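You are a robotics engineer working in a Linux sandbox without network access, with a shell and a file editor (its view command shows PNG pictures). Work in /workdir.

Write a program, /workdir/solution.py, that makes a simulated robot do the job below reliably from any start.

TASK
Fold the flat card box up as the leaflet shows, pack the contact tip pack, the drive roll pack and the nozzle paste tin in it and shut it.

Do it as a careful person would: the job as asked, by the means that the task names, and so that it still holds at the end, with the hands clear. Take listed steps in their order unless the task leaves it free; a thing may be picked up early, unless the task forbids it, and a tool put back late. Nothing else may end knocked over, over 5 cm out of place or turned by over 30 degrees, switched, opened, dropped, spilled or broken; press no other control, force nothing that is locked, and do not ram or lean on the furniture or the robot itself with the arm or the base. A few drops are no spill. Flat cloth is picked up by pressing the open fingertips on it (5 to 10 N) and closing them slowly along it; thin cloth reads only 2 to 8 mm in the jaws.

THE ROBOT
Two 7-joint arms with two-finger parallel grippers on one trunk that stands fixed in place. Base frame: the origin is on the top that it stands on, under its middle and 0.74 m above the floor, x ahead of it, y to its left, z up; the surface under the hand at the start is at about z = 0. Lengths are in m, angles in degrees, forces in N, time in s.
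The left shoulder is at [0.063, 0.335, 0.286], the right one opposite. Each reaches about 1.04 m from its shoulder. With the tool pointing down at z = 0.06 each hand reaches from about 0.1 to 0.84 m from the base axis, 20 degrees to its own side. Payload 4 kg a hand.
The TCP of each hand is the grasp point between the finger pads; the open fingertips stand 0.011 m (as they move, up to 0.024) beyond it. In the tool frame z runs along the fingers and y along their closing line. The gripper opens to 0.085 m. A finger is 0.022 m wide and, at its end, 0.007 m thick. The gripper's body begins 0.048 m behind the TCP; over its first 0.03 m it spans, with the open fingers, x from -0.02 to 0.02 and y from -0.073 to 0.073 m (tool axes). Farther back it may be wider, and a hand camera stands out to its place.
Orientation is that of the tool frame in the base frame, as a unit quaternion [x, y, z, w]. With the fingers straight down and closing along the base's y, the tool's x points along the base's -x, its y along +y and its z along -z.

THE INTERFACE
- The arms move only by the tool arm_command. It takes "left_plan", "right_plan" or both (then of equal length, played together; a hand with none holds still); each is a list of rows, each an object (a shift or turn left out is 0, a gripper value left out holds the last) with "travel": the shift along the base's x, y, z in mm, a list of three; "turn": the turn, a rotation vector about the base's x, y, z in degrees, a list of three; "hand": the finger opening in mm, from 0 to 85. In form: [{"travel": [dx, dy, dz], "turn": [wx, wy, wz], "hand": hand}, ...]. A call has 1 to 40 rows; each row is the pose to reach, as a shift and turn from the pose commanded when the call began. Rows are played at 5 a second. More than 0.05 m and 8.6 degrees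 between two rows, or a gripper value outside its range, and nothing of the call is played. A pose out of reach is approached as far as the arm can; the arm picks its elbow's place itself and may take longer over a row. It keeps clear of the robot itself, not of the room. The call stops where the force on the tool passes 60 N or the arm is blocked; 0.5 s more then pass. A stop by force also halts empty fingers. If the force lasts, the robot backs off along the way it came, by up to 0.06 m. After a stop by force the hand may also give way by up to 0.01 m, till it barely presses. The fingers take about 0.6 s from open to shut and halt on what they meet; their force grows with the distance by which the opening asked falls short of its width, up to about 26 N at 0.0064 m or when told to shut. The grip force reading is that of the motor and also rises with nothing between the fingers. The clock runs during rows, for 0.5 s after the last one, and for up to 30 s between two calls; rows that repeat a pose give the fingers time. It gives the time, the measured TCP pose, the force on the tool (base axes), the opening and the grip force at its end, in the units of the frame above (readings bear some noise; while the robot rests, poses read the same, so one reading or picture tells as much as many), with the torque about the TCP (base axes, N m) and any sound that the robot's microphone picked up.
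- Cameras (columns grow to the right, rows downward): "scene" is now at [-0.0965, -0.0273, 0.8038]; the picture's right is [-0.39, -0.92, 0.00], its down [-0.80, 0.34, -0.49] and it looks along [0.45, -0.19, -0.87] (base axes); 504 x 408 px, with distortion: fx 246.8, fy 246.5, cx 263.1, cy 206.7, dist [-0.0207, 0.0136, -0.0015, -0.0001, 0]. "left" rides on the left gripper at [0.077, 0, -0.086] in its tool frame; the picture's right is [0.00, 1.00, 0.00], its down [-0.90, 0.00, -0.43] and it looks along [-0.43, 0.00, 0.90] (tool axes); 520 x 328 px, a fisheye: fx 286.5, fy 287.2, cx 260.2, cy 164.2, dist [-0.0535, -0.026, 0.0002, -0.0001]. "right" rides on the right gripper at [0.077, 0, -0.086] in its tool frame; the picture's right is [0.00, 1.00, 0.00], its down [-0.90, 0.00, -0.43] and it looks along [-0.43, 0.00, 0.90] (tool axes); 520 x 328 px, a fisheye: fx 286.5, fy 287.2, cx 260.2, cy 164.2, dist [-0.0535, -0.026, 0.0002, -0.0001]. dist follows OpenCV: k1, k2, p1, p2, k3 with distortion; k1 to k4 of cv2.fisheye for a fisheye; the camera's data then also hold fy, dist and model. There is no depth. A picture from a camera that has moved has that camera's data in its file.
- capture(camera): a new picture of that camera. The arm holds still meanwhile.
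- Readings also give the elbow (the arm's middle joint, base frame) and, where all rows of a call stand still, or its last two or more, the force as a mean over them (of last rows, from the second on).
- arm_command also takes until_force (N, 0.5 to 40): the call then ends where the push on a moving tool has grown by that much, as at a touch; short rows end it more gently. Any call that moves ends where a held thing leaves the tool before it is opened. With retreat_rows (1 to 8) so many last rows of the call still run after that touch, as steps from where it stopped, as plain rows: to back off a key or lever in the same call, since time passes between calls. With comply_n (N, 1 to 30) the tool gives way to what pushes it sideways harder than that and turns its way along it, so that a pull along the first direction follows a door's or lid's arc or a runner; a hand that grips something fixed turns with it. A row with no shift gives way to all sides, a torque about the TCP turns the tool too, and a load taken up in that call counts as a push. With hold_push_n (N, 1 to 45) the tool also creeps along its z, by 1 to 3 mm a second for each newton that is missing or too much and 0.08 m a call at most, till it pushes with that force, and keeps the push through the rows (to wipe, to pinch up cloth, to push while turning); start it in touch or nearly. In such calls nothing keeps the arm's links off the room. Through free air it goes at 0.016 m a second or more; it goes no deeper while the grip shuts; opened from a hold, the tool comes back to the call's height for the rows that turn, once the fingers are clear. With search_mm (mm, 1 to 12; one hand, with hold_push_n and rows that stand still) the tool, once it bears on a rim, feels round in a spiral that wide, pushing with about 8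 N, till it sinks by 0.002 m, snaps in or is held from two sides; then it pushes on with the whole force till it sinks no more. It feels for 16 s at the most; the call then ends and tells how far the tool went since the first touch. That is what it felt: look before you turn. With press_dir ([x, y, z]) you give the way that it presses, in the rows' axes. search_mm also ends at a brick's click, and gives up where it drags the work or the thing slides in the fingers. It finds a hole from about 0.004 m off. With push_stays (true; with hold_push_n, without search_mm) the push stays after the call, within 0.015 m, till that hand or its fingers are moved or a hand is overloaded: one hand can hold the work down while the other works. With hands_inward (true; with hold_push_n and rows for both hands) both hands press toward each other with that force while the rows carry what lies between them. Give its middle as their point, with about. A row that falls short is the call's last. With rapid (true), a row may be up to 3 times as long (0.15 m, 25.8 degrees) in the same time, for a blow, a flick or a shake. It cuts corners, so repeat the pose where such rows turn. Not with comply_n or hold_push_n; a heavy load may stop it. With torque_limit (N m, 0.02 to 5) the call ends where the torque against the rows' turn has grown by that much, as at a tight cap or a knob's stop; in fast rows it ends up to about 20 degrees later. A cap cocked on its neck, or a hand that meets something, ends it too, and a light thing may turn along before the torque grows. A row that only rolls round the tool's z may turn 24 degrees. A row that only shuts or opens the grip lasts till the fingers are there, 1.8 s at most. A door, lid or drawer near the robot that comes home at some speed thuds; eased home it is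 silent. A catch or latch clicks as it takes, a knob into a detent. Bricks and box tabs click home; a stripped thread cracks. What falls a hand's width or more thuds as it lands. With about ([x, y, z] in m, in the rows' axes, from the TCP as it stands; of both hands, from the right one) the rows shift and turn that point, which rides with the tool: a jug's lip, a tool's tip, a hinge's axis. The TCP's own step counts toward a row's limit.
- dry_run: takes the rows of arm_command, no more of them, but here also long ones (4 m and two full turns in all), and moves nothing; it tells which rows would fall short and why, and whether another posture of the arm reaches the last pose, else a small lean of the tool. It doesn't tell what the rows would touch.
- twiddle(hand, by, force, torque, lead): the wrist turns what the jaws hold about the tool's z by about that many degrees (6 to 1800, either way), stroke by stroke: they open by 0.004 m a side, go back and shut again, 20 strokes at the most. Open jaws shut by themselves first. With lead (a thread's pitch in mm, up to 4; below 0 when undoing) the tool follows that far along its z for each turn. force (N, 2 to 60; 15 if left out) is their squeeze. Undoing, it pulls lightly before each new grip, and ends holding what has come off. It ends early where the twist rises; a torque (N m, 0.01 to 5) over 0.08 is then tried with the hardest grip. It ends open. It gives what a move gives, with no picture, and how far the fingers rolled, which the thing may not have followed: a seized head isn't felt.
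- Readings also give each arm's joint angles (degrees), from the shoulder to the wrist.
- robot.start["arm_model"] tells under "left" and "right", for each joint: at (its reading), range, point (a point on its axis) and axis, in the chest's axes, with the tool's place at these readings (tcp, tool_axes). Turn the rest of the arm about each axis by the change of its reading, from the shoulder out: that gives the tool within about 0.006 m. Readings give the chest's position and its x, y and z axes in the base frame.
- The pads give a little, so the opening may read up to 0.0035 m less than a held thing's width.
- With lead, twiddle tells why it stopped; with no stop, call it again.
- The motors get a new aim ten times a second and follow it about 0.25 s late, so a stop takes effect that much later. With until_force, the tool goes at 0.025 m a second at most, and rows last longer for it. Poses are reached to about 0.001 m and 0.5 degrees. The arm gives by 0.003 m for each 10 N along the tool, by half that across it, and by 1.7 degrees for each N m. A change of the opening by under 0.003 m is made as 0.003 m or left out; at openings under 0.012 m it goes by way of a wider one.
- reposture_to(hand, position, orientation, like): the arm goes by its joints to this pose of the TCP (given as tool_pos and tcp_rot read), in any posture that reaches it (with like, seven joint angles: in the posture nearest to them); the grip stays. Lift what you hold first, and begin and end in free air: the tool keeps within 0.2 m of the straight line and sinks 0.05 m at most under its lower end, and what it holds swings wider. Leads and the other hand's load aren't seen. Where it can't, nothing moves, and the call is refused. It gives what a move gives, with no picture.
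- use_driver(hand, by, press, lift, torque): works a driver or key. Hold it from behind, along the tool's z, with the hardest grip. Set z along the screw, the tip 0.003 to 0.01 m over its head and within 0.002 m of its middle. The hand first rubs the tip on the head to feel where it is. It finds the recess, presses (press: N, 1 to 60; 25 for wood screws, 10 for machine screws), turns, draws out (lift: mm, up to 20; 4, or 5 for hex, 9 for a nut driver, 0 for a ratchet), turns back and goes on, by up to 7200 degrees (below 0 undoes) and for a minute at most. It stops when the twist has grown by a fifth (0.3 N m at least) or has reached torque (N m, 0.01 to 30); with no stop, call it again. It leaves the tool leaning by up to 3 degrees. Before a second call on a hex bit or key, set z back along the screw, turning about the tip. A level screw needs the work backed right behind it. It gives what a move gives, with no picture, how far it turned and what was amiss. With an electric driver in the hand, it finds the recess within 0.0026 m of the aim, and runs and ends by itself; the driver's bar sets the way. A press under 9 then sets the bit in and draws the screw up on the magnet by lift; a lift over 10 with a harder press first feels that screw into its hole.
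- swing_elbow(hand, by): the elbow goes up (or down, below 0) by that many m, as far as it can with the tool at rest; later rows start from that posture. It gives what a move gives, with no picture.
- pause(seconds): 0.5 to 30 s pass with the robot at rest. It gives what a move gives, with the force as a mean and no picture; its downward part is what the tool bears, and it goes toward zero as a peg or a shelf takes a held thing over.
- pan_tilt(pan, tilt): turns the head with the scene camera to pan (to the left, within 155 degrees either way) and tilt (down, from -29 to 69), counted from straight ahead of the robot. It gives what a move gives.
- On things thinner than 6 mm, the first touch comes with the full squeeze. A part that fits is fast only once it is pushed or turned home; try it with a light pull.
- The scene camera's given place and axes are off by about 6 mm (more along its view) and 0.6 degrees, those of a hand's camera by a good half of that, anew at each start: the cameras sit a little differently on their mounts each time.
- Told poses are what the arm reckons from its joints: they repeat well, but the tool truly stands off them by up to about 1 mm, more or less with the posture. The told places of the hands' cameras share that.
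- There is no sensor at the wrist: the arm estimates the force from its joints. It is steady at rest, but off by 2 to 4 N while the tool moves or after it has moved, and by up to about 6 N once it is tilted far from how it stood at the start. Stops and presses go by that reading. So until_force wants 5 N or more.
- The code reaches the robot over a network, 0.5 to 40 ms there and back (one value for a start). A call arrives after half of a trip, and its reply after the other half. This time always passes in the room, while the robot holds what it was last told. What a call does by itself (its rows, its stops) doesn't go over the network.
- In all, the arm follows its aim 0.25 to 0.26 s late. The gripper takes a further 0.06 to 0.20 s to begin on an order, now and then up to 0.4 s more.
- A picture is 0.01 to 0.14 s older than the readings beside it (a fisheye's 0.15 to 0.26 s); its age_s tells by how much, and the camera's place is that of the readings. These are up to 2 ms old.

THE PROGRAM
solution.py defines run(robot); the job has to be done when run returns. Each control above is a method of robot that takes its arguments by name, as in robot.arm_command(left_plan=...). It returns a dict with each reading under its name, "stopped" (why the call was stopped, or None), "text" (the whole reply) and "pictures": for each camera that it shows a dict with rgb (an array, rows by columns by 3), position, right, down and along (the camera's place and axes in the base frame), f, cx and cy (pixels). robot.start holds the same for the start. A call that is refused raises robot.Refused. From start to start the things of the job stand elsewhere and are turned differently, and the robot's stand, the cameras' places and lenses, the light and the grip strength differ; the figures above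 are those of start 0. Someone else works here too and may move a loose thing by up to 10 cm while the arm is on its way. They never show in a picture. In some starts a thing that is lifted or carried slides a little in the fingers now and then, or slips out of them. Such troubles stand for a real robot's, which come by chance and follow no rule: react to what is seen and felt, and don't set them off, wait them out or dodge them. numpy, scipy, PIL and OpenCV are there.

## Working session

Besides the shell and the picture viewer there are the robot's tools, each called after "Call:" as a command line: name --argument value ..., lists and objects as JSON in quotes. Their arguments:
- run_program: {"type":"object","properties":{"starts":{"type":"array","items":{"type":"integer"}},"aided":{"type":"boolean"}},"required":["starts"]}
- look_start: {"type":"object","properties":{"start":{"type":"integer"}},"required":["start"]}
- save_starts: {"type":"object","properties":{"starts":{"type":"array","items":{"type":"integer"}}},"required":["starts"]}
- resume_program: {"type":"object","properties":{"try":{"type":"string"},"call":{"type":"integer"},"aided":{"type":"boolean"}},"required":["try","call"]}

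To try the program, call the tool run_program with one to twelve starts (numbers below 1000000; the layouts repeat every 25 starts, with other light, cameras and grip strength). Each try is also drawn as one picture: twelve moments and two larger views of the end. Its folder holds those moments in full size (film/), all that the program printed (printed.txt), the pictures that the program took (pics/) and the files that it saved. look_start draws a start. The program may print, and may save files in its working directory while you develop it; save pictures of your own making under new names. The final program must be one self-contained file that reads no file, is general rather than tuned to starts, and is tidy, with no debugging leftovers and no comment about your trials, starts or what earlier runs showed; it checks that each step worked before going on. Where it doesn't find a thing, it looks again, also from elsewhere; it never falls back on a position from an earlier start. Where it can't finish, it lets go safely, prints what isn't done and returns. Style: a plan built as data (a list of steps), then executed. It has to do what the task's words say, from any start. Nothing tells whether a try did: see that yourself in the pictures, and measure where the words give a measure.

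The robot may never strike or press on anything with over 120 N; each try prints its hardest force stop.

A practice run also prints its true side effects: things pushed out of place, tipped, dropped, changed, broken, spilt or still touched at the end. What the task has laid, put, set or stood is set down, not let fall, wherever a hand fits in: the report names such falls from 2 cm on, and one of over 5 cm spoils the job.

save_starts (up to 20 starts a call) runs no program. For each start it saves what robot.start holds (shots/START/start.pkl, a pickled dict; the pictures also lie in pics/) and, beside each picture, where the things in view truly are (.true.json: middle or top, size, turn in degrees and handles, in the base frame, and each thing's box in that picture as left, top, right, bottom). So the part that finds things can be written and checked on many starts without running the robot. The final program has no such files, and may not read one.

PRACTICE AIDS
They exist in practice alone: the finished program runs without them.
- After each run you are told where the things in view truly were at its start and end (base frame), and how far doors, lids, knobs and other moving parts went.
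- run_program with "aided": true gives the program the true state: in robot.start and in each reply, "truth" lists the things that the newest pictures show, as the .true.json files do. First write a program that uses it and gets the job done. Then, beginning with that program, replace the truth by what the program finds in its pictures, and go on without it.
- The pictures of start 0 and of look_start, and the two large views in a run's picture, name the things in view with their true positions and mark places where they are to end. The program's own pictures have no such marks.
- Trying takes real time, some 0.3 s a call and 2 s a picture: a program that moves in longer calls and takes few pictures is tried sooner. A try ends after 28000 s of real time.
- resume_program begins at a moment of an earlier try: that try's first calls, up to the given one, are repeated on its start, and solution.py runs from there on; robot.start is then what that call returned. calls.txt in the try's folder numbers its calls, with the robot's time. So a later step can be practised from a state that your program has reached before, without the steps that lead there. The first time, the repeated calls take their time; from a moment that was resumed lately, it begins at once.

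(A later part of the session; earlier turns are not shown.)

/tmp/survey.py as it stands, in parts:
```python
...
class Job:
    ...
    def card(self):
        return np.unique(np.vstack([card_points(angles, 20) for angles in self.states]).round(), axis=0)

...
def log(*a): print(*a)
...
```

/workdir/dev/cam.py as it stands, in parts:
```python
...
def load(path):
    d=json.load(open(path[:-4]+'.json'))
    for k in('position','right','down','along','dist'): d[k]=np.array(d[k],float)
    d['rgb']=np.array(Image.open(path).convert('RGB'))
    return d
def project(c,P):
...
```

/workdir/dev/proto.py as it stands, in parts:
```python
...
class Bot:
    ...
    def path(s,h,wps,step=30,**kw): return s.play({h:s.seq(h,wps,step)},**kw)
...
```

Call:
run_program --starts '[1,9,13,16,17,18,20]' --aided true

```text
start 1: the program crashed; ended at 11 s after 10 calls; force stops 0; side effects: none; picture: runs/062_start1/film.png
truly, at the start (base frame, m): flat card box middle [0.166, 0.147, 0.002], turned 174.0 degrees; contact tip pack middle [0.255, 0.374, 0.009], turned -73.0 degrees; flat card box inside top [0.166, 0.146, 0.003], turned 174.0 degrees; drive roll pack middle [0.205, 0.482, 0.009], turned -174.0 degrees; nozzle paste tin middle [0.211, 0.615, 0.01], turned 180.0 degrees; flat card box left back ear middle [0.268, 0.034, 0.002], turned to 0.0 degrees (shut 90.0, open 0.0); flat card box left side middle [0.278, 0.136, 0.002], turned to -0.0 degrees (shut 90.0, open 0.0); flat card box left lid wing middle [0.247, -0.066, 0.002], turned to 0.0 degrees (shut 90.0, open 0.0); flat card box left front ear middle [0.288, 0.238, 0.002], turned to -0.0 degrees (shut 90.0, open 0.0); flat card box back wall middle [0.155, 0.045, 0.002], turned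 to -0.0 degrees (shut 90.0, open 0.0); flat card box lid middle [0.145, -0.053, 0.002], turned to 0.0 degrees (shut 90.0, open 0.0); flat card box front wall middle [0.176, 0.25, 0.002], turned to -0.0 degrees (shut 90.0, open 0.0); flat card box wall top middle [0.179, 0.28, 0.002], turned to -0.0 degrees (shut 90.0, open 0.0); flat card box inner wall middle [0.182, 0.309, 0.002], turned to -0.0 degrees (shut 90.0, open 0.0); flat card box lid flap middle [0.136, -0.146, 0.002], turned to 0.0 degrees (shut 90.0, open 0.0); flat card box right back ear middle [0.043, 0.057, 0.002], turned to 0.0 degrees (shut 90.0, open 0.0)
truly, at the end (base frame, m): flat card box middle [0.166, 0.147, 0.002], turned 174.0 degrees; contact tip pack middle [0.255, 0.374, 0.009], turned -73.0 degrees; flat card box inside top [0.166, 0.146, 0.003], turned 174.0 degrees; drive roll pack middle [0.205, 0.482, 0.009], turned -174.0 degrees; nozzle paste tin middle [0.211, 0.615, 0.01], turned 180.0 degrees; flat card box left back ear middle [0.268, 0.034, 0.002], turned to 0.0 degrees (shut 90.0, open 0.0); flat card box left side middle [0.278, 0.136, 0.002], turned to -0.0 degrees (shut 90.0, open 0.0); flat card box left lid wing middle [0.247, -0.066, 0.002], turned to 0.0 degrees (shut 90.0, open 0.0); flat card box left front ear middle [0.288, 0.238, 0.002], turned to -0.0 degrees (shut 90.0, open 0.0); flat card box back wall middle [0.155, 0.045, 0.002], turned to -0.0 degrees (shut 90.0, open 0.0); flat card box lid middle [0.145, -0.053, 0.002], turned to 0.0 degrees (shut 90.0, open 0.0); flat card box front wall middle [0.176, 0.25, 0.002], turned to -0.0 degrees (shut 90.0, open 0.0); flat card box wall top middle [0.179, 0.28, 0.002], turned to -0.0 degrees (shut 90.0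, open 0.0); flat card box inner wall middle [0.182, 0.309, 0.002], turned to -0.0 degrees (shut 90.0, open 0.0); flat card box lid flap middle [0.136, -0.146, 0.002], turned to 0.0 degrees (shut 90.0, open 0.0); flat card box right back ear middle [0.043, 0.057, 0.002], turned to 0.0 degrees (shut 90.0, open 0.0)
truly, parts that move: flat card box left back ear turns from 90 (shut) to 0 (open) degrees: 0 at the start, 0 to 0 on the way, 0 at the end; flat card box left side turns from 90 (shut) to 0 (open) degrees: -0 at the start, -0 to -0 on the way, -0 at the end; flat card box left lid wing turns from 90 (shut) to 0 (open) degrees: 0 at the start, 0 to 0 on the way, 0 at the end; flat card box left front ear turns from 90 (shut) to 0 (open) degrees: -0 at the start, -0 to -0 on the way, -0 at the end; flat card box back wall turns from 90 (shut) to 0 (open) degrees: -0 at the start, -0 to -0 on the way, -0 at the end; flat card box lid turns from 90 (shut) to 0 (open) degrees: 0 at the start, 0 to 0 on the way, 0 at the end; flat card box front wall turns from 90 (shut) to 0 (open) degrees: -0 at the start, -0 to -0 on the way, -0 at the end; flat card box wall top turns from 90 (shut) to 0 (open) degrees: -0 at the start, -0 to -0 on the way, -0 at the end
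Traceback (most recent call last):
  File "solution.py", line 1502, in run
    cell=Cell(robot); cell.eyes.survey(); f=cell.scene.leaflet; print('LEAF',(round(f[0,3]),round(f[1,3]),round(yaw_of(f))))
                      ~~~~~~~~~~~~~~~~^^
  File "solution.py", line 1474, in survey
    T=read_truth(T); sc=s.scene; sc.box=T['box']; sc.leaflet=T['leaflet']; sc.items=T['items']
                                                             ~^^^^^^^^^^^
KeyError: 'leaflet'

start 9: the program crashed; ended at 10 s after 10 calls; force stops 0; side effects: none; picture: runs/062_start9/film.png
truly, at the start (base frame, m): flat card box middle [0.184, -0.057, 0.002], turned -174.0 degrees; contact tip pack middle [0.215, 0.224, 0.009], turned -176.0 degrees; flat card box inside top [0.184, -0.059, 0.003], turned -174.0 degrees; drive roll pack middle [0.036, 0.155, 0.009], turned 165.0 degrees; nozzle paste tin middle [0.269, 0.147, 0.01], turned -27.0 degrees; flat card box left side middle [0.297, -0.045, 0.002], turned to -0.0 degrees (shut 90.0, open 0.0); flat card box left front ear middle [0.285, 0.057, 0.002], turned to -0.0 degrees (shut 90.0, open 0.0); flat card box left back ear middle [0.308, -0.147, 0.002], turned to 0.0 degrees (shut 90.0, open 0.0); flat card box front wall middle [0.173, 0.045, 0.002], turned to -0.0 degrees (shut 90.0, open 0.0); flat card box wall top middle [0.17, 0.075, 0.002], turned to -0.0 degrees (shut 90.0, open 0.0); flat card box inner wall middle [0.167, 0.104, 0.002], turned to -0.0 degrees (shut 90.0, open 0.0); flat card box back wall middle [0.195, -0.16, 0.002], turned to -0.0 degrees (shut 90.0, open 0.0); flat card box left lid wing middle [0.308, -0.249, 0.002], turned to 0.0 degrees (shut 90.0, open 0.0); flat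 card box lid middle [0.206, -0.257, 0.002], turned to 0.0 degrees (shut 90.0, open 0.0); flat card box right side middle [0.072, -0.07, 0.002], turned to -0.0 degrees (shut 90.0, open 0.0); flat card box right front ear middle [0.061, 0.032, 0.002], turned to -0.0 degrees (shut 90.0, open 0.0)
truly, at the end (base frame, m): flat card box middle [0.184, -0.057, 0.002], turned -174.0 degrees; contact tip pack middle [0.215, 0.224, 0.009], turned -176.0 degrees; flat card box inside top [0.184, -0.059, 0.003], turned -174.0 degrees; drive roll pack middle [0.036, 0.155, 0.009], turned 165.0 degrees; nozzle paste tin middle [0.269, 0.147, 0.01], turned -27.0 degrees; flat card box left side middle [0.297, -0.045, 0.002], turned to -0.0 degrees (shut 90.0, open 0.0); flat card box left front ear middle [0.285, 0.057, 0.002], turned to -0.0 degrees (shut 90.0, open 0.0); flat card box left back ear middle [0.308, -0.147, 0.002], turned to 0.0 degrees (shut 90.0, open 0.0); flat card box front wall middle [0.173, 0.045, 0.002], turned to -0.0 degrees (shut 90.0, open 0.0); flat card box wall top middle [0.17, 0.075, 0.002], turned to -0.0 degrees (shut 90.0, open 0.0); flat card box inner wall middle [0.167, 0.104, 0.002], turned to -0.0 degrees (shut 90.0, open 0.0); flat card box back wall middle [0.195, -0.16, 0.002], turned to -0.0 degrees (shut 90.0, open 0.0); flat card box left lid wing middle [0.308, -0.249, 0.002], turned to 0.0 degrees (shut 90.0, open 0.0); flat card box lid middle [0.206, -0.257, 0.002], turned to 0.0 degrees (shut 90.0, open 0.0); flat card box right side middle [0.072, -0.07, 0.002], turned to -0.0 degrees (shut 90.0, open 0.0); flat card box right front ear middle [0.061, 0.032, 0.002], turned to -0.0 degrees (shut 90.0, open 0.0)
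truly, parts that move: flat card box left side turns from 90 (shut) to 0 (open) degrees: -0 at the start, -0 to -0 on the way, -0 at the end; flat card box left front ear turns from 90 (shut) to 0 (open) degrees: -0 at the start, -0 to -0 on the way, -0 at the end; flat card box left back ear turns from 90 (shut) to 0 (open) degrees: 0 at the start, 0 to 0 on the way, 0 at the end; flat card box front wall turns from 90 (shut) to 0 (open) degrees: -0 at the start, -0 to -0 on the way, -0 at the end; flat card box wall top turns from 90 (shut) to 0 (open) degrees: -0 at the start, -0 to -0 on the way, -0 at the end; flat card box inner wall turns from 90 (shut) to 0 (open) degrees: -0 at the start, -0 to -0 on the way, -0 at the end; flat card box back wall turns from 90 (shut) to 0 (open) degrees: -0 at the start, -0 to -0 on the way, -0 at the end; flat card box left lid wing turns from 90 (shut) to 0 (open) degrees: 0 at the start, 0 to 0 on the way, 0 at the end
Traceback (most recent call last):
  File "solution.py", line 1502, in run
    cell=Cell(robot); cell.eyes.survey(); f=cell.scene.leaflet; print('LEAF',(round(f[0,3]),round(f[1,3]),round(yaw_of(f))))
                      ~~~~~~~~~~~~~~~~^^
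  File "solution.py", line 1474, in survey
    T=read_truth(T); sc=s.scene; sc.box=T['box']; sc.leaflet=T['leaflet']; sc.items=T['items']
                                                             ~^^^^^^^^^^^
KeyError: 'leaflet'

start 13: the program crashed; ended at 10 s after 10 calls; force stops 0; side effects: none; picture: runs/062_start13/film.png
truly, at the start (base frame, m): flat card box middle [0.085, -0.167, 0.002], turned -177.0 degrees; contact tip pack middle [0.155, 0.272, 0.009], turned 142.0 degrees; flat card box inside top [0.085, -0.168, 0.003], turned -177.0 degrees; drive roll pack middle [0.246, 0.243, 0.009], turned -83.0 degrees; nozzle paste tin middle [0.131, 0.107, 0.01], turned -119.0 degrees; flat card box left front ear middle [0.193, -0.059, 0.002], turned to -0.0 degrees (shut 90.0, open 0.0); flat card box left side middle [0.198, -0.161, 0.002], turned to -0.0 degrees (shut 90.0, open 0.0); flat card box inner wall middle [0.077, -0.004, 0.002], turned to -0.0 degrees (shut 90.0, open 0.0); flat card box wall top middle [0.078, -0.034, 0.002], turned to -0.0 degrees (shut 90.0, open 0.0); flat card box front wall middle [0.08, -0.063, 0.002], turned to -0.0 degrees (shut 90.0, open 0.0); flat card box left back ear middle [0.203, -0.263, 0.002], turned to 0.0 degrees (shut 90.0, open 0.0)
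truly, at the end (base frame, m): flat card box middle [0.085, -0.167, 0.002], turned -177.0 degrees; contact tip pack middle [0.155, 0.272, 0.009], turned 142.0 degrees; flat card box inside top [0.085, -0.168, 0.003], turned -177.0 degrees; drive roll pack middle [0.246, 0.243, 0.009], turned -83.0 degrees; nozzle paste tin middle [0.131, 0.107, 0.01], turned -119.0 degrees; flat card box left front ear middle [0.193, -0.059, 0.002], turned to -0.0 degrees (shut 90.0, open 0.0); flat card box left side middle [0.198, -0.161, 0.002], turned to -0.0 degrees (shut 90.0, open 0.0); flat card box inner wall middle [0.077, -0.004, 0.002], turned to -0.0 degrees (shut 90.0, open 0.0); flat card box wall top middle [0.078, -0.034, 0.002], turned to -0.0 degrees (shut 90.0, open 0.0); flat card box front wall middle [0.08, -0.063, 0.002], turned to -0.0 degrees (shut 90.0, open 0.0); flat card box left back ear middle [0.203, -0.263, 0.002], turned to 0.0 degrees (shut 90.0, open 0.0)
truly, parts that move: flat card box left front ear turns from 90 (shut) to 0 (open) degrees: -0 at the start, -0 to -0 on the way, -0 at the end; flat card box left side turns from 90 (shut) to 0 (open) degrees: -0 at the start, -0 to -0 on the way, -0 at the end; flat card box inner wall turns from 90 (shut) to 0 (open) degrees: -0 at the start, -0 to -0 on the way, -0 at the end; flat card box wall top turns from 90 (shut) to 0 (open) degrees: -0 at the start, -0 to -0 on the way, -0 at the end; flat card box front wall turns from 90 (shut) to 0 (open) degrees: -0 at the start, -0 to -0 on the way, -0 at the end; flat card box left back ear turns from 90 (shut) to 0 (open) degrees: 0 at the start, 0 to 0 on the way, 0 at the end
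Traceback (most recent call last):
  File "solution.py", line 1502, in run
    cell=Cell(robot); cell.eyes.survey(); f=cell.scene.leaflet; print('LEAF',(round(f[0,3]),round(f[1,3]),round(yaw_of(f))))
                      ~~~~~~~~~~~~~~~~^^
  File "solution.py", line 1474, in survey
    T=read_truth(T); sc=s.scene; sc.box=T['box']; sc.leaflet=T['leaflet']; sc.items=T['items']
                                                             ~^^^^^^^^^^^
KeyError: 'leaflet'

start 16: the program crashed; ended at 10 s after 10 calls; force stops 0; side effects: none; picture: runs/062_start16/film.png
truly, at the start (base frame, m): flat card box middle [0.12, -0.17, 0.002], turned -163.0 degrees; contact tip pack middle [0.213, 0.136, 0.009], turned -141.0 degrees; flat card box inside top [0.121, -0.172, 0.003], turned -163.0 degrees; drive roll pack middle [0.135, 0.139, 0.009], turned -85.0 degrees; nozzle paste tin middle [0.174, 0.324, 0.01], turned -31.0 degrees; flat card box left back ear middle [0.258, -0.236, 0.002], turned to 0.0 degrees (shut 90.0, open 0.0); flat card box left side middle [0.229, -0.138, 0.002], turned to -0.0 degrees (shut 90.0, open 0.0); flat card box left lid wing middle [0.277, -0.337, 0.002], turned to 0.0 degrees (shut 90.0, open 0.0); flat card box left front ear middle [0.199, -0.04, 0.002], turned to -0.0 degrees (shut 90.0, open 0.0); flat card box back wall middle [0.15, -0.269, 0.002], turned to -0.0 degrees (shut 90.0, open 0.0)
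truly, at the end (base frame, m): flat card box middle [0.12, -0.17, 0.002], turned -163.0 degrees; contact tip pack middle [0.213, 0.136, 0.009], turned -141.0 degrees; flat card box inside top [0.121, -0.172, 0.003], turned -163.0 degrees; drive roll pack middle [0.135, 0.139, 0.009], turned -85.0 degrees; nozzle paste tin middle [0.174, 0.324, 0.01], turned -31.0 degrees; flat card box left back ear middle [0.258, -0.236, 0.002], turned to 0.0 degrees (shut 90.0, open 0.0); flat card box left side middle [0.229, -0.138, 0.002], turned to -0.0 degrees (shut 90.0, open 0.0); flat card box left lid wing middle [0.277, -0.337, 0.002], turned to 0.0 degrees (shut 90.0, open 0.0); flat card box left front ear middle [0.199, -0.04, 0.002], turned to -0.0 degrees (shut 90.0, open 0.0); flat card box back wall middle [0.15, -0.269, 0.002], turned to -0.0 degrees (shut 90.0, open 0.0)
truly, parts that move: flat card box left back ear turns from 90 (shut) to 0 (open) degrees: 0 at the start, 0 to 0 on the way, 0 at the end; flat card box left side turns from 90 (shut) to 0 (open) degrees: -0 at the start, -0 to -0 on the way, -0 at the end; flat card box left lid wing turns from 90 (shut) to 0 (open) degrees: 0 at the start, 0 to 0 on the way, 0 at the end; flat card box left front ear turns from 90 (shut) to 0 (open) degrees: -0 at the start, -0 to -0 on the way, -0 at the end; flat card box back wall turns from 90 (shut) to 0 (open) degrees: -0 at the start, -0 to -0 on the way, -0 at the end
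Traceback (most recent call last):
  File "solution.py", line 1502, in run
    cell=Cell(robot); cell.eyes.survey(); f=cell.scene.leaflet; print('LEAF',(round(f[0,3]),round(f[1,3]),round(yaw_of(f))))
                      ~~~~~~~~~~~~~~~~^^
  File "solution.py", line 1474, in survey
    T=read_truth(T); sc=s.scene; sc.box=T['box']; sc.leaflet=T['leaflet']; sc.items=T['items']
                                                             ~^^^^^^^^^^^
KeyError: 'leaflet'

start 17: the program crashed; ended at 10 s after 10 calls; force stops 0; side effects: none; picture: runs/062_start17/film.png
truly, at the start (base frame, m): flat card box middle [0.172, -0.17, 0.002], turned 162.0 degrees; contact tip pack middle [0.203, 0.308, 0.009], turned 42.0 degrees; flat card box inside top [0.171, -0.171, 0.003], turned 162.0 degrees; drive roll pack middle [0.208, 0.163, 0.009], turned -157.0 degrees; nozzle paste tin middle [0.037, 0.095, 0.01], turned -129.0 degrees; flat card box left front ear middle [0.311, -0.108, 0.002], turned to -0.0 degrees (shut 90.0, open 0.0); flat card box inner wall middle [0.223, -0.015, 0.002], turned to -0.0 degrees (shut 90.0, open 0.0); flat card box wall top middle [0.214, -0.043, 0.002], turned to -0.0 degrees (shut 90.0, open 0.0); flat card box front wall middle [0.204, -0.072, 0.002], turned to -0.0 degrees (shut 90.0, open 0.0); flat card box left side middle [0.279, -0.206, 0.002], turned to -0.0 degrees (shut 90.0, open 0.0); flat card box right front ear middle [0.097, -0.037, 0.002], turned to -0.0 degrees (shut 90.0, open 0.0)
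truly, at the end (base frame, m): flat card box middle [0.172, -0.17, 0.002], turned 162.0 degrees; contact tip pack middle [0.203, 0.308, 0.009], turned 42.0 degrees; flat card box inside top [0.171, -0.171, 0.003], turned 162.0 degrees; drive roll pack middle [0.208, 0.163, 0.009], turned -157.0 degrees; nozzle paste tin middle [0.037, 0.095, 0.01], turned -129.0 degrees; flat card box left front ear middle [0.311, -0.108, 0.002], turned to -0.0 degrees (shut 90.0, open 0.0); flat card box inner wall middle [0.223, -0.015, 0.002], turned to -0.0 degrees (shut 90.0, open 0.0); flat card box wall top middle [0.214, -0.043, 0.002], turned to -0.0 degrees (shut 90.0, open 0.0); flat card box front wall middle [0.204, -0.072, 0.002], turned to -0.0 degrees (shut 90.0, open 0.0); flat card box left side middle [0.279, -0.206, 0.002], turned to -0.0 degrees (shut 90.0, open 0.0); flat card box right front ear middle [0.097, -0.037, 0.002], turned to -0.0 degrees (shut 90.0, open 0.0)
truly, parts that move: flat card box left front ear turns from 90 (shut) to 0 (open) degrees: -0 at the start, -0 to -0 on the way, -0 at the end; flat card box inner wall turns from 90 (shut) to 0 (open) degrees: -0 at the start, -0 to -0 on the way, -0 at the end; flat card box wall top turns from 90 (shut) to 0 (open) degrees: -0 at the start, -0 to -0 on the way, -0 at the end; flat card box front wall turns from 90 (shut) to 0 (open) degrees: -0 at the start, -0 to -0 on the way, -0 at the end; flat card box left side turns from 90 (shut) to 0 (open) degrees: -0 at the start, -0 to -0 on the way, -0 at the end; flat card box right front ear turns from 90 (shut) to 0 (open) degrees: -0 at the start, -0 to -0 on the way, -0 at the end
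Traceback (most recent call last):
  File "solution.py", line 1502, in run
    cell=Cell(robot); cell.eyes.survey(); f=cell.scene.leaflet; print('LEAF',(round(f[0,3]),round(f[1,3]),round(yaw_of(f))))
                      ~~~~~~~~~~~~~~~~^^
  File "solution.py", line 1474, in survey
    T=read_truth(T); sc=s.scene; sc.box=T['box']; sc.leaflet=T['leaflet']; sc.items=T['items']
                                                             ~^^^^^^^^^^^
KeyError: 'leaflet'

start 18: the program crashed; ended at 10 s after 10 calls; force stops 0; side effects: none; picture: runs/062_start18/film.png
truly, at the start (base frame, m): flat card box middle [0.095, -0.137, 0.002], turned -179.0 degrees; contact tip pack middle [0.225, 0.176, 0.009], turned 38.0 degrees; flat card box inside top [0.095, -0.138, 0.003], turned -179.0 degrees; drive roll pack middle [0.099, 0.143, 0.009], turned 174.0 degrees; nozzle paste tin middle [0.004, 0.205, 0.01], turned -13.0 degrees; flat card box left front ear middle [0.207, -0.033, 0.002], turned to -0.0 degrees (shut 90.0, open 0.0); flat card box left side middle [0.208, -0.136, 0.002], turned to -0.0 degrees (shut 90.0, open 0.0); flat card box inner wall middle [0.093, 0.026, 0.002], turned to -0.0 degrees (shut 90.0, open 0.0); flat card box wall top middle [0.094, -0.004, 0.002], turned to -0.0 degrees (shut 90.0, open 0.0); flat card box front wall middle [0.094, -0.033, 0.002], turned to -0.0 degrees (shut 90.0, open 0.0); flat card box left back ear middle [0.209, -0.238, 0.002], turned to 0.0 degrees (shut 90.0, open 0.0)
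truly, at the end (base frame, m): flat card box middle [0.095, -0.137, 0.002], turned -179.0 degrees; contact tip pack middle [0.225, 0.176, 0.009], turned 38.0 degrees; flat card box inside top [0.095, -0.138, 0.003], turned -179.0 degrees; drive roll pack middle [0.099, 0.143, 0.009], turned 174.0 degrees; nozzle paste tin middle [0.004, 0.205, 0.01], turned -13.0 degrees; flat card box left front ear middle [0.207, -0.033, 0.002], turned to -0.0 degrees (shut 90.0, open 0.0); flat card box left side middle [0.208, -0.136, 0.002], turned to -0.0 degrees (shut 90.0, open 0.0); flat card box inner wall middle [0.093, 0.026, 0.002], turned to -0.0 degrees (shut 90.0, open 0.0); flat card box wall top middle [0.094, -0.004, 0.002], turned to -0.0 degrees (shut 90.0, open 0.0); flat card box front wall middle [0.094, -0.033, 0.002], turned to -0.0 degrees (shut 90.0, open 0.0); flat card box left back ear middle [0.209, -0.238, 0.002], turned to 0.0 degrees (shut 90.0, open 0.0)
truly, parts that move: flat card box left front ear turns from 90 (shut) to 0 (open) degrees: -0 at the start, -0 to -0 on the way, -0 at the end; flat card box left side turns from 90 (shut) to 0 (open) degrees: -0 at the start, -0 to -0 on the way, -0 at the end; flat card box inner wall turns from 90 (shut) to 0 (open) degrees: -0 at the start, -0 to -0 on the way, -0 at the end; flat card box wall top turns from 90 (shut) to 0 (open) degrees: -0 at the start, -0 to -0 on the way, -0 at the end; flat card box front wall turns from 90 (shut) to 0 (open) degrees: -0 at the start, -0 to -0 on the way, -0 at the end; flat card box left back ear turns from 90 (shut) to 0 (open) degrees: 0 at the start, 0 to 0 on the way, 0 at the end
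Traceback (most recent call last):
  File "solution.py", line 1502, in run
    cell=Cell(robot); cell.eyes.survey(); f=cell.scene.leaflet; print('LEAF',(round(f[0,3]),round(f[1,3]),round(yaw_of(f))))
                      ~~~~~~~~~~~~~~~~^^
  File "solution.py", line 1474, in survey
    T=read_truth(T); sc=s.scene; sc.box=T['box']; sc.leaflet=T['leaflet']; sc.items=T['items']
                                                             ~^^^^^^^^^^^
KeyError: 'leaflet'

start 20: the program crashed; ended at 11 s after 10 calls; force stops 0; side effects: none; picture: runs/062_start20/film.png
truly, at the start (base frame, m): flat card box middle [0.15, 0.168, 0.002], turned 171.0 degrees; contact tip pack middle [0.253, 0.497, 0.009], turned 29.0 degrees; flat card box inside top [0.149, 0.166, 0.003], turned 171.0 degrees; drive roll pack middle [0.145, 0.636, 0.009], turned -132.0 degrees; nozzle paste tin middle [0.168, 0.452, 0.01], turned 74.0 degrees; flat card box left back ear middle [0.245, 0.049, 0.002], turned to 0.0 degrees (shut 90.0, open 0.0); flat card box left lid wing middle [0.219, -0.05, 0.002], turned to 0.0 degrees (shut 90.0, open 0.0); flat card box left side middle [0.262, 0.15, 0.002], turned to -0.0 degrees (shut 90.0, open 0.0); flat card box back wall middle [0.134, 0.066, 0.002], turned to -0.0 degrees (shut 90.0, open 0.0); flat card box lid middle [0.119, -0.031, 0.002], turned to 0.0 degrees (shut 90.0, open 0.0); flat card box left front ear middle [0.277, 0.252, 0.002], turned to -0.0 degrees (shut 90.0, open 0.0); flat card box lid flap middle [0.104, -0.123, 0.002], turned to 0.0 degrees (shut 90.0, open 0.0); flat card box front wall middle [0.166, 0.27, 0.002], turned to -0.0 degrees (shut 90.0, open 0.0)
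truly, at the end (base frame, m): flat card box middle [0.15, 0.168, 0.002], turned 171.0 degrees; contact tip pack middle [0.253, 0.497, 0.009], turned 29.0 degrees; flat card box inside top [0.149, 0.166, 0.003], turned 171.0 degrees; drive roll pack middle [0.145, 0.636, 0.009], turned -132.0 degrees; nozzle paste tin middle [0.168, 0.452, 0.01], turned 74.0 degrees; flat card box left back ear middle [0.245, 0.049, 0.002], turned to 0.0 degrees (shut 90.0, open 0.0); flat card box left lid wing middle [0.219, -0.05, 0.002], turned to 0.0 degrees (shut 90.0, open 0.0); flat card box left side middle [0.262, 0.15, 0.002], turned to -0.0 degrees (shut 90.0, open 0.0); flat card box back wall middle [0.134, 0.066, 0.002], turned to -0.0 degrees (shut 90.0, open 0.0); flat card box lid middle [0.119, -0.031, 0.002], turned to 0.0 degrees (shut 90.0, open 0.0); flat card box left front ear middle [0.277, 0.252, 0.002], turned to -0.0 degrees (shut 90.0, open 0.0); flat card box lid flap middle [0.104, -0.123, 0.002], turned to 0.0 degrees (shut 90.0, open 0.0); flat card box front wall middle [0.166, 0.27, 0.002], turned to -0.0 degrees (shut 90.0, open 0.0)
truly, parts that move: flat card box left back ear turns from 90 (shut) to 0 (open) degrees: 0 at the start, 0 to 0 on the way, 0 at the end; flat card box left lid wing turns from 90 (shut) to 0 (open) degrees: 0 at the start, 0 to 0 on the way, 0 at the end; flat card box left side turns from 90 (shut) to 0 (open) degrees: -0 at the start, -0 to -0 on the way, -0 at the end; flat card box back wall turns from 90 (shut) to 0 (open) degrees: -0 at the start, -0 to -0 on the way, -0 at the end; flat card box lid turns from 90 (shut) to 0 (open) degrees: 0 at the start, 0 to 0 on the way, 0 at the end; flat card box left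 front ear turns from 90 (shut) to 0 (open) degrees: -0 at the start, -0 to -0 on the way, -0 at the end; flat card box lid flap turns from 90 (shut) to 0 (open) degrees: 0 at the start, 0 to 0 on the way, 0 at the end; flat card box front wall turns from 90 (shut) to 0 (open) degrees: -0 at the start, -0 to -0 on the way, -0 at the end
Traceback (most recent call last):
  File "solution.py", line 1502, in run
    cell=Cell(robot); cell.eyes.survey(); f=cell.scene.leaflet; print('LEAF',(round(f[0,3]),round(f[1,3]),round(yaw_of(f))))
                      ~~~~~~~~~~~~~~~~^^
  File "solution.py", line 1474, in survey
    T=read_truth(T); sc=s.scene; sc.box=T['box']; sc.leaflet=T['leaflet']; sc.items=T['items']
                                                             ~^^^^^^^^^^^
KeyError: 'leaflet'
```

```bash
cd /workdir
cat > dev/colors.py <<'E'
import sys,json,numpy as np
sys.path.insert(0,'dev'); from cam import *
np.set_printoptions(precision=2,suppress=True,linewidth=200)
def samp(c,P):
    uv=project(c,P).round().astype(int); ok=(uv[:,0]>0)&(uv[:,0]<c['rgb'].shape[1])&(uv[:,1]>0)&(uv[:,1]<c['rgb'].shape[0])
    return c['rgb'][uv[ok,1],uv[ok,0]].astype(float)+2
def ch(v): return np.stack([np.log(v[:,0]/v[:,2]),np.log(v[:,1]/np.sqrt(v[:,0]*v[:,2])),np.log(v[:,1])],1)
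rng=np.random.default_rng(0)
for n in range(25):
    c=load(f'shots/{n}/pics/000_scene.png'); T={t['name']:t for t in json.load(open(f'shots/{n}/pics/000_scene.true.json'))['things']}
    def loc(t,P):
        a=np.radians(t['yaw']); R=np.array([[np.cos(a),-np.sin(a),0],[np.sin(a),np.cos(a),0],[0,0,1]]); return P@R.T+[*t['centre'][:2],0]
    al=ch(c['rgb'].reshape(-1,3).astype(float)+2); bright=al[al[:,2]>np.percentile(al[:,2],60)]; neu=np.median(bright,0)
    b=T['flat card box']; card=ch(samp(c,loc(b,rng.uniform(-1,1,(400,3))*[.08,.15,0]))); card=np.median(card[card[:,0]>neu[0]+.25],0)
    tb=ch(samp(c,loc(b,rng.uniform(-1,1,(2000,3))*[.3,.4,0]))); tb=tb[tb[:,0]<neu[0]-.15]; t=np.median(tb,0)
    s=f'{n:2} neu {neu} table {t-neu} [{np.percentile(tb[:,0],5)-neu[0]:.2f}] card {card-neu}'
    if 'leaflet' in T:
        u=rng.uniform(0,1,(600,2)); P=np.stack([(u[:,0]-.5)*.4,-.0965+u[:,1]*.1525,u[:,1]*.265],1); l=ch(samp(c,loc(T['leaflet'],P))); l=l[l[:,2]>np.percentile(l[:,2],50)]; s+=f' leaf {np.median(l,0)-neu}'
    print(s)
E
python3 dev/colors.py
```

```text
 0 neu [0.04 0.   5.19] table [-0.24  0.   -0.48] [-0.27] card [ 0.43  0.05 -0.27] leaf [0.07 0.01 0.03]
 1 neu [0.06 0.01 5.18] table [-0.23  0.01 -0.48] [-0.26] card [ 0.42  0.06 -0.26]
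 2 neu [ 0.03 -0.01  5.22] table [-0.22  0.   -0.41] [-0.25] card [ 0.42  0.05 -0.25] leaf [0.07 0.01 0.02]
 3 neu [0.02 0.01 5.33] table [-0.22  0.01 -0.45] [-0.26] card [ 0.4   0.05 -0.25] leaf [0.07 0.01 0.05]
 4 neu [0.09 0.01 5.13] table [-0.23  0.01 -0.5 ] [-0.26] card [ 0.44  0.06 -0.32] leaf [0.07 0.01 0.03]
 5 neu [-0.    0.    5.15] table [-0.24  0.01 -0.45] [-0.28] card [ 0.42  0.05 -0.24] leaf [0.07 0.01 0.1 ]
 6 neu [0.09 0.   5.19] table [-0.21  0.   -0.36] [-0.24] card [ 0.42  0.06 -0.2 ] leaf [0.07 0.01 0.06]
 7 neu [0.06 0.01 5.23] table [-0.21  0.01 -0.35] [-0.26] card [ 0.4   0.05 -0.2 ] leaf [0.06 0.01 0.05]
 8 neu [0.07 0.   5.11] table [-0.23  0.01 -0.45] [-0.27] card [ 0.44  0.06 -0.29] leaf [0.07 0.01 0.01]
 9 neu [-0.03 -0.01  5.01] table [-0.26  0.01 -0.5 ] [-0.30] card [ 0.43  0.05 -0.28]
10 neu [ 0.06 -0.    5.15] table [-0.23  0.01 -0.44] [-0.27] card [ 0.42  0.05 -0.26] leaf [0.07 0.01 0.01]
11 neu [0.02 0.01 5.21] table [-0.25  0.01 -0.47] [-0.30] card [ 0.42  0.06 -0.27] leaf [0.07 0.01 0.06]
12 neu [-0.03  0.01  5.16] table [-0.25  0.01 -0.5 ] [-0.29] card [ 0.43  0.05 -0.29] leaf [0.06 0.01 0.04]
13 neu [ 0.11 -0.    5.11] table [-0.24  0.01 -0.45] [-0.29] card [ 0.44  0.05 -0.27]
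14 neu [0.1  0.02 5.27] table [-0.22  0.01 -0.43] [-0.24] card [ 0.42  0.05 -0.24] leaf [0.07 0.01 0.06]
15 neu [ 0.16 -0.01  5.12] table [-0.22  0.   -0.5 ] [-0.25] card [ 0.44  0.06 -0.31] leaf [ 0.06  0.01 -0.03]
16 neu [0.06 0.02 5.25] table [-0.22  0.01 -0.48] [-0.27] card [ 0.43  0.06 -0.3 ]
17 neu [-0.01  0.    5.14] table [-0.24  0.01 -0.47] [-0.27] card [ 0.41  0.05 -0.22]
18 neu [ 0.07 -0.02  5.16] table [-0.23  0.   -0.43] [-0.26] card [ 0.42  0.05 -0.23]
19 neu [ 0.02 -0.01  5.41] table [-0.25  0.01 -0.48] [-0.27] card [ 0.41  0.05 -0.27] leaf [0.06 0.01 0.08]
20 neu [-0.04  0.    5.12] table [-0.24  0.   -0.48] [-0.28] card [ 0.42  0.05 -0.2 ]
21 neu [ 0.01 -0.    5.1 ] table [-0.25  0.01 -0.49] [-0.31] card [ 0.45  0.05 -0.31] leaf [0.08 0.01 0.01]
22 neu [-0.06 -0.01  5.04] table [-0.25  0.01 -0.49] [-0.31] card [ 0.43  0.05 -0.24] leaf [0.07 0.01 0.06]
23 neu [ 0.11 -0.01  5.17] table [-0.22  0.   -0.43] [-0.24] card [ 0.44  0.06 -0.23] leaf [0.07 0.01 0.09]
24 neu [0.04 0.   5.2 ] table [-0.23  0.   -0.45] [-0.26] card [ 0.43  0.05 -0.26] leaf [0.07 0.01 0.04]
```

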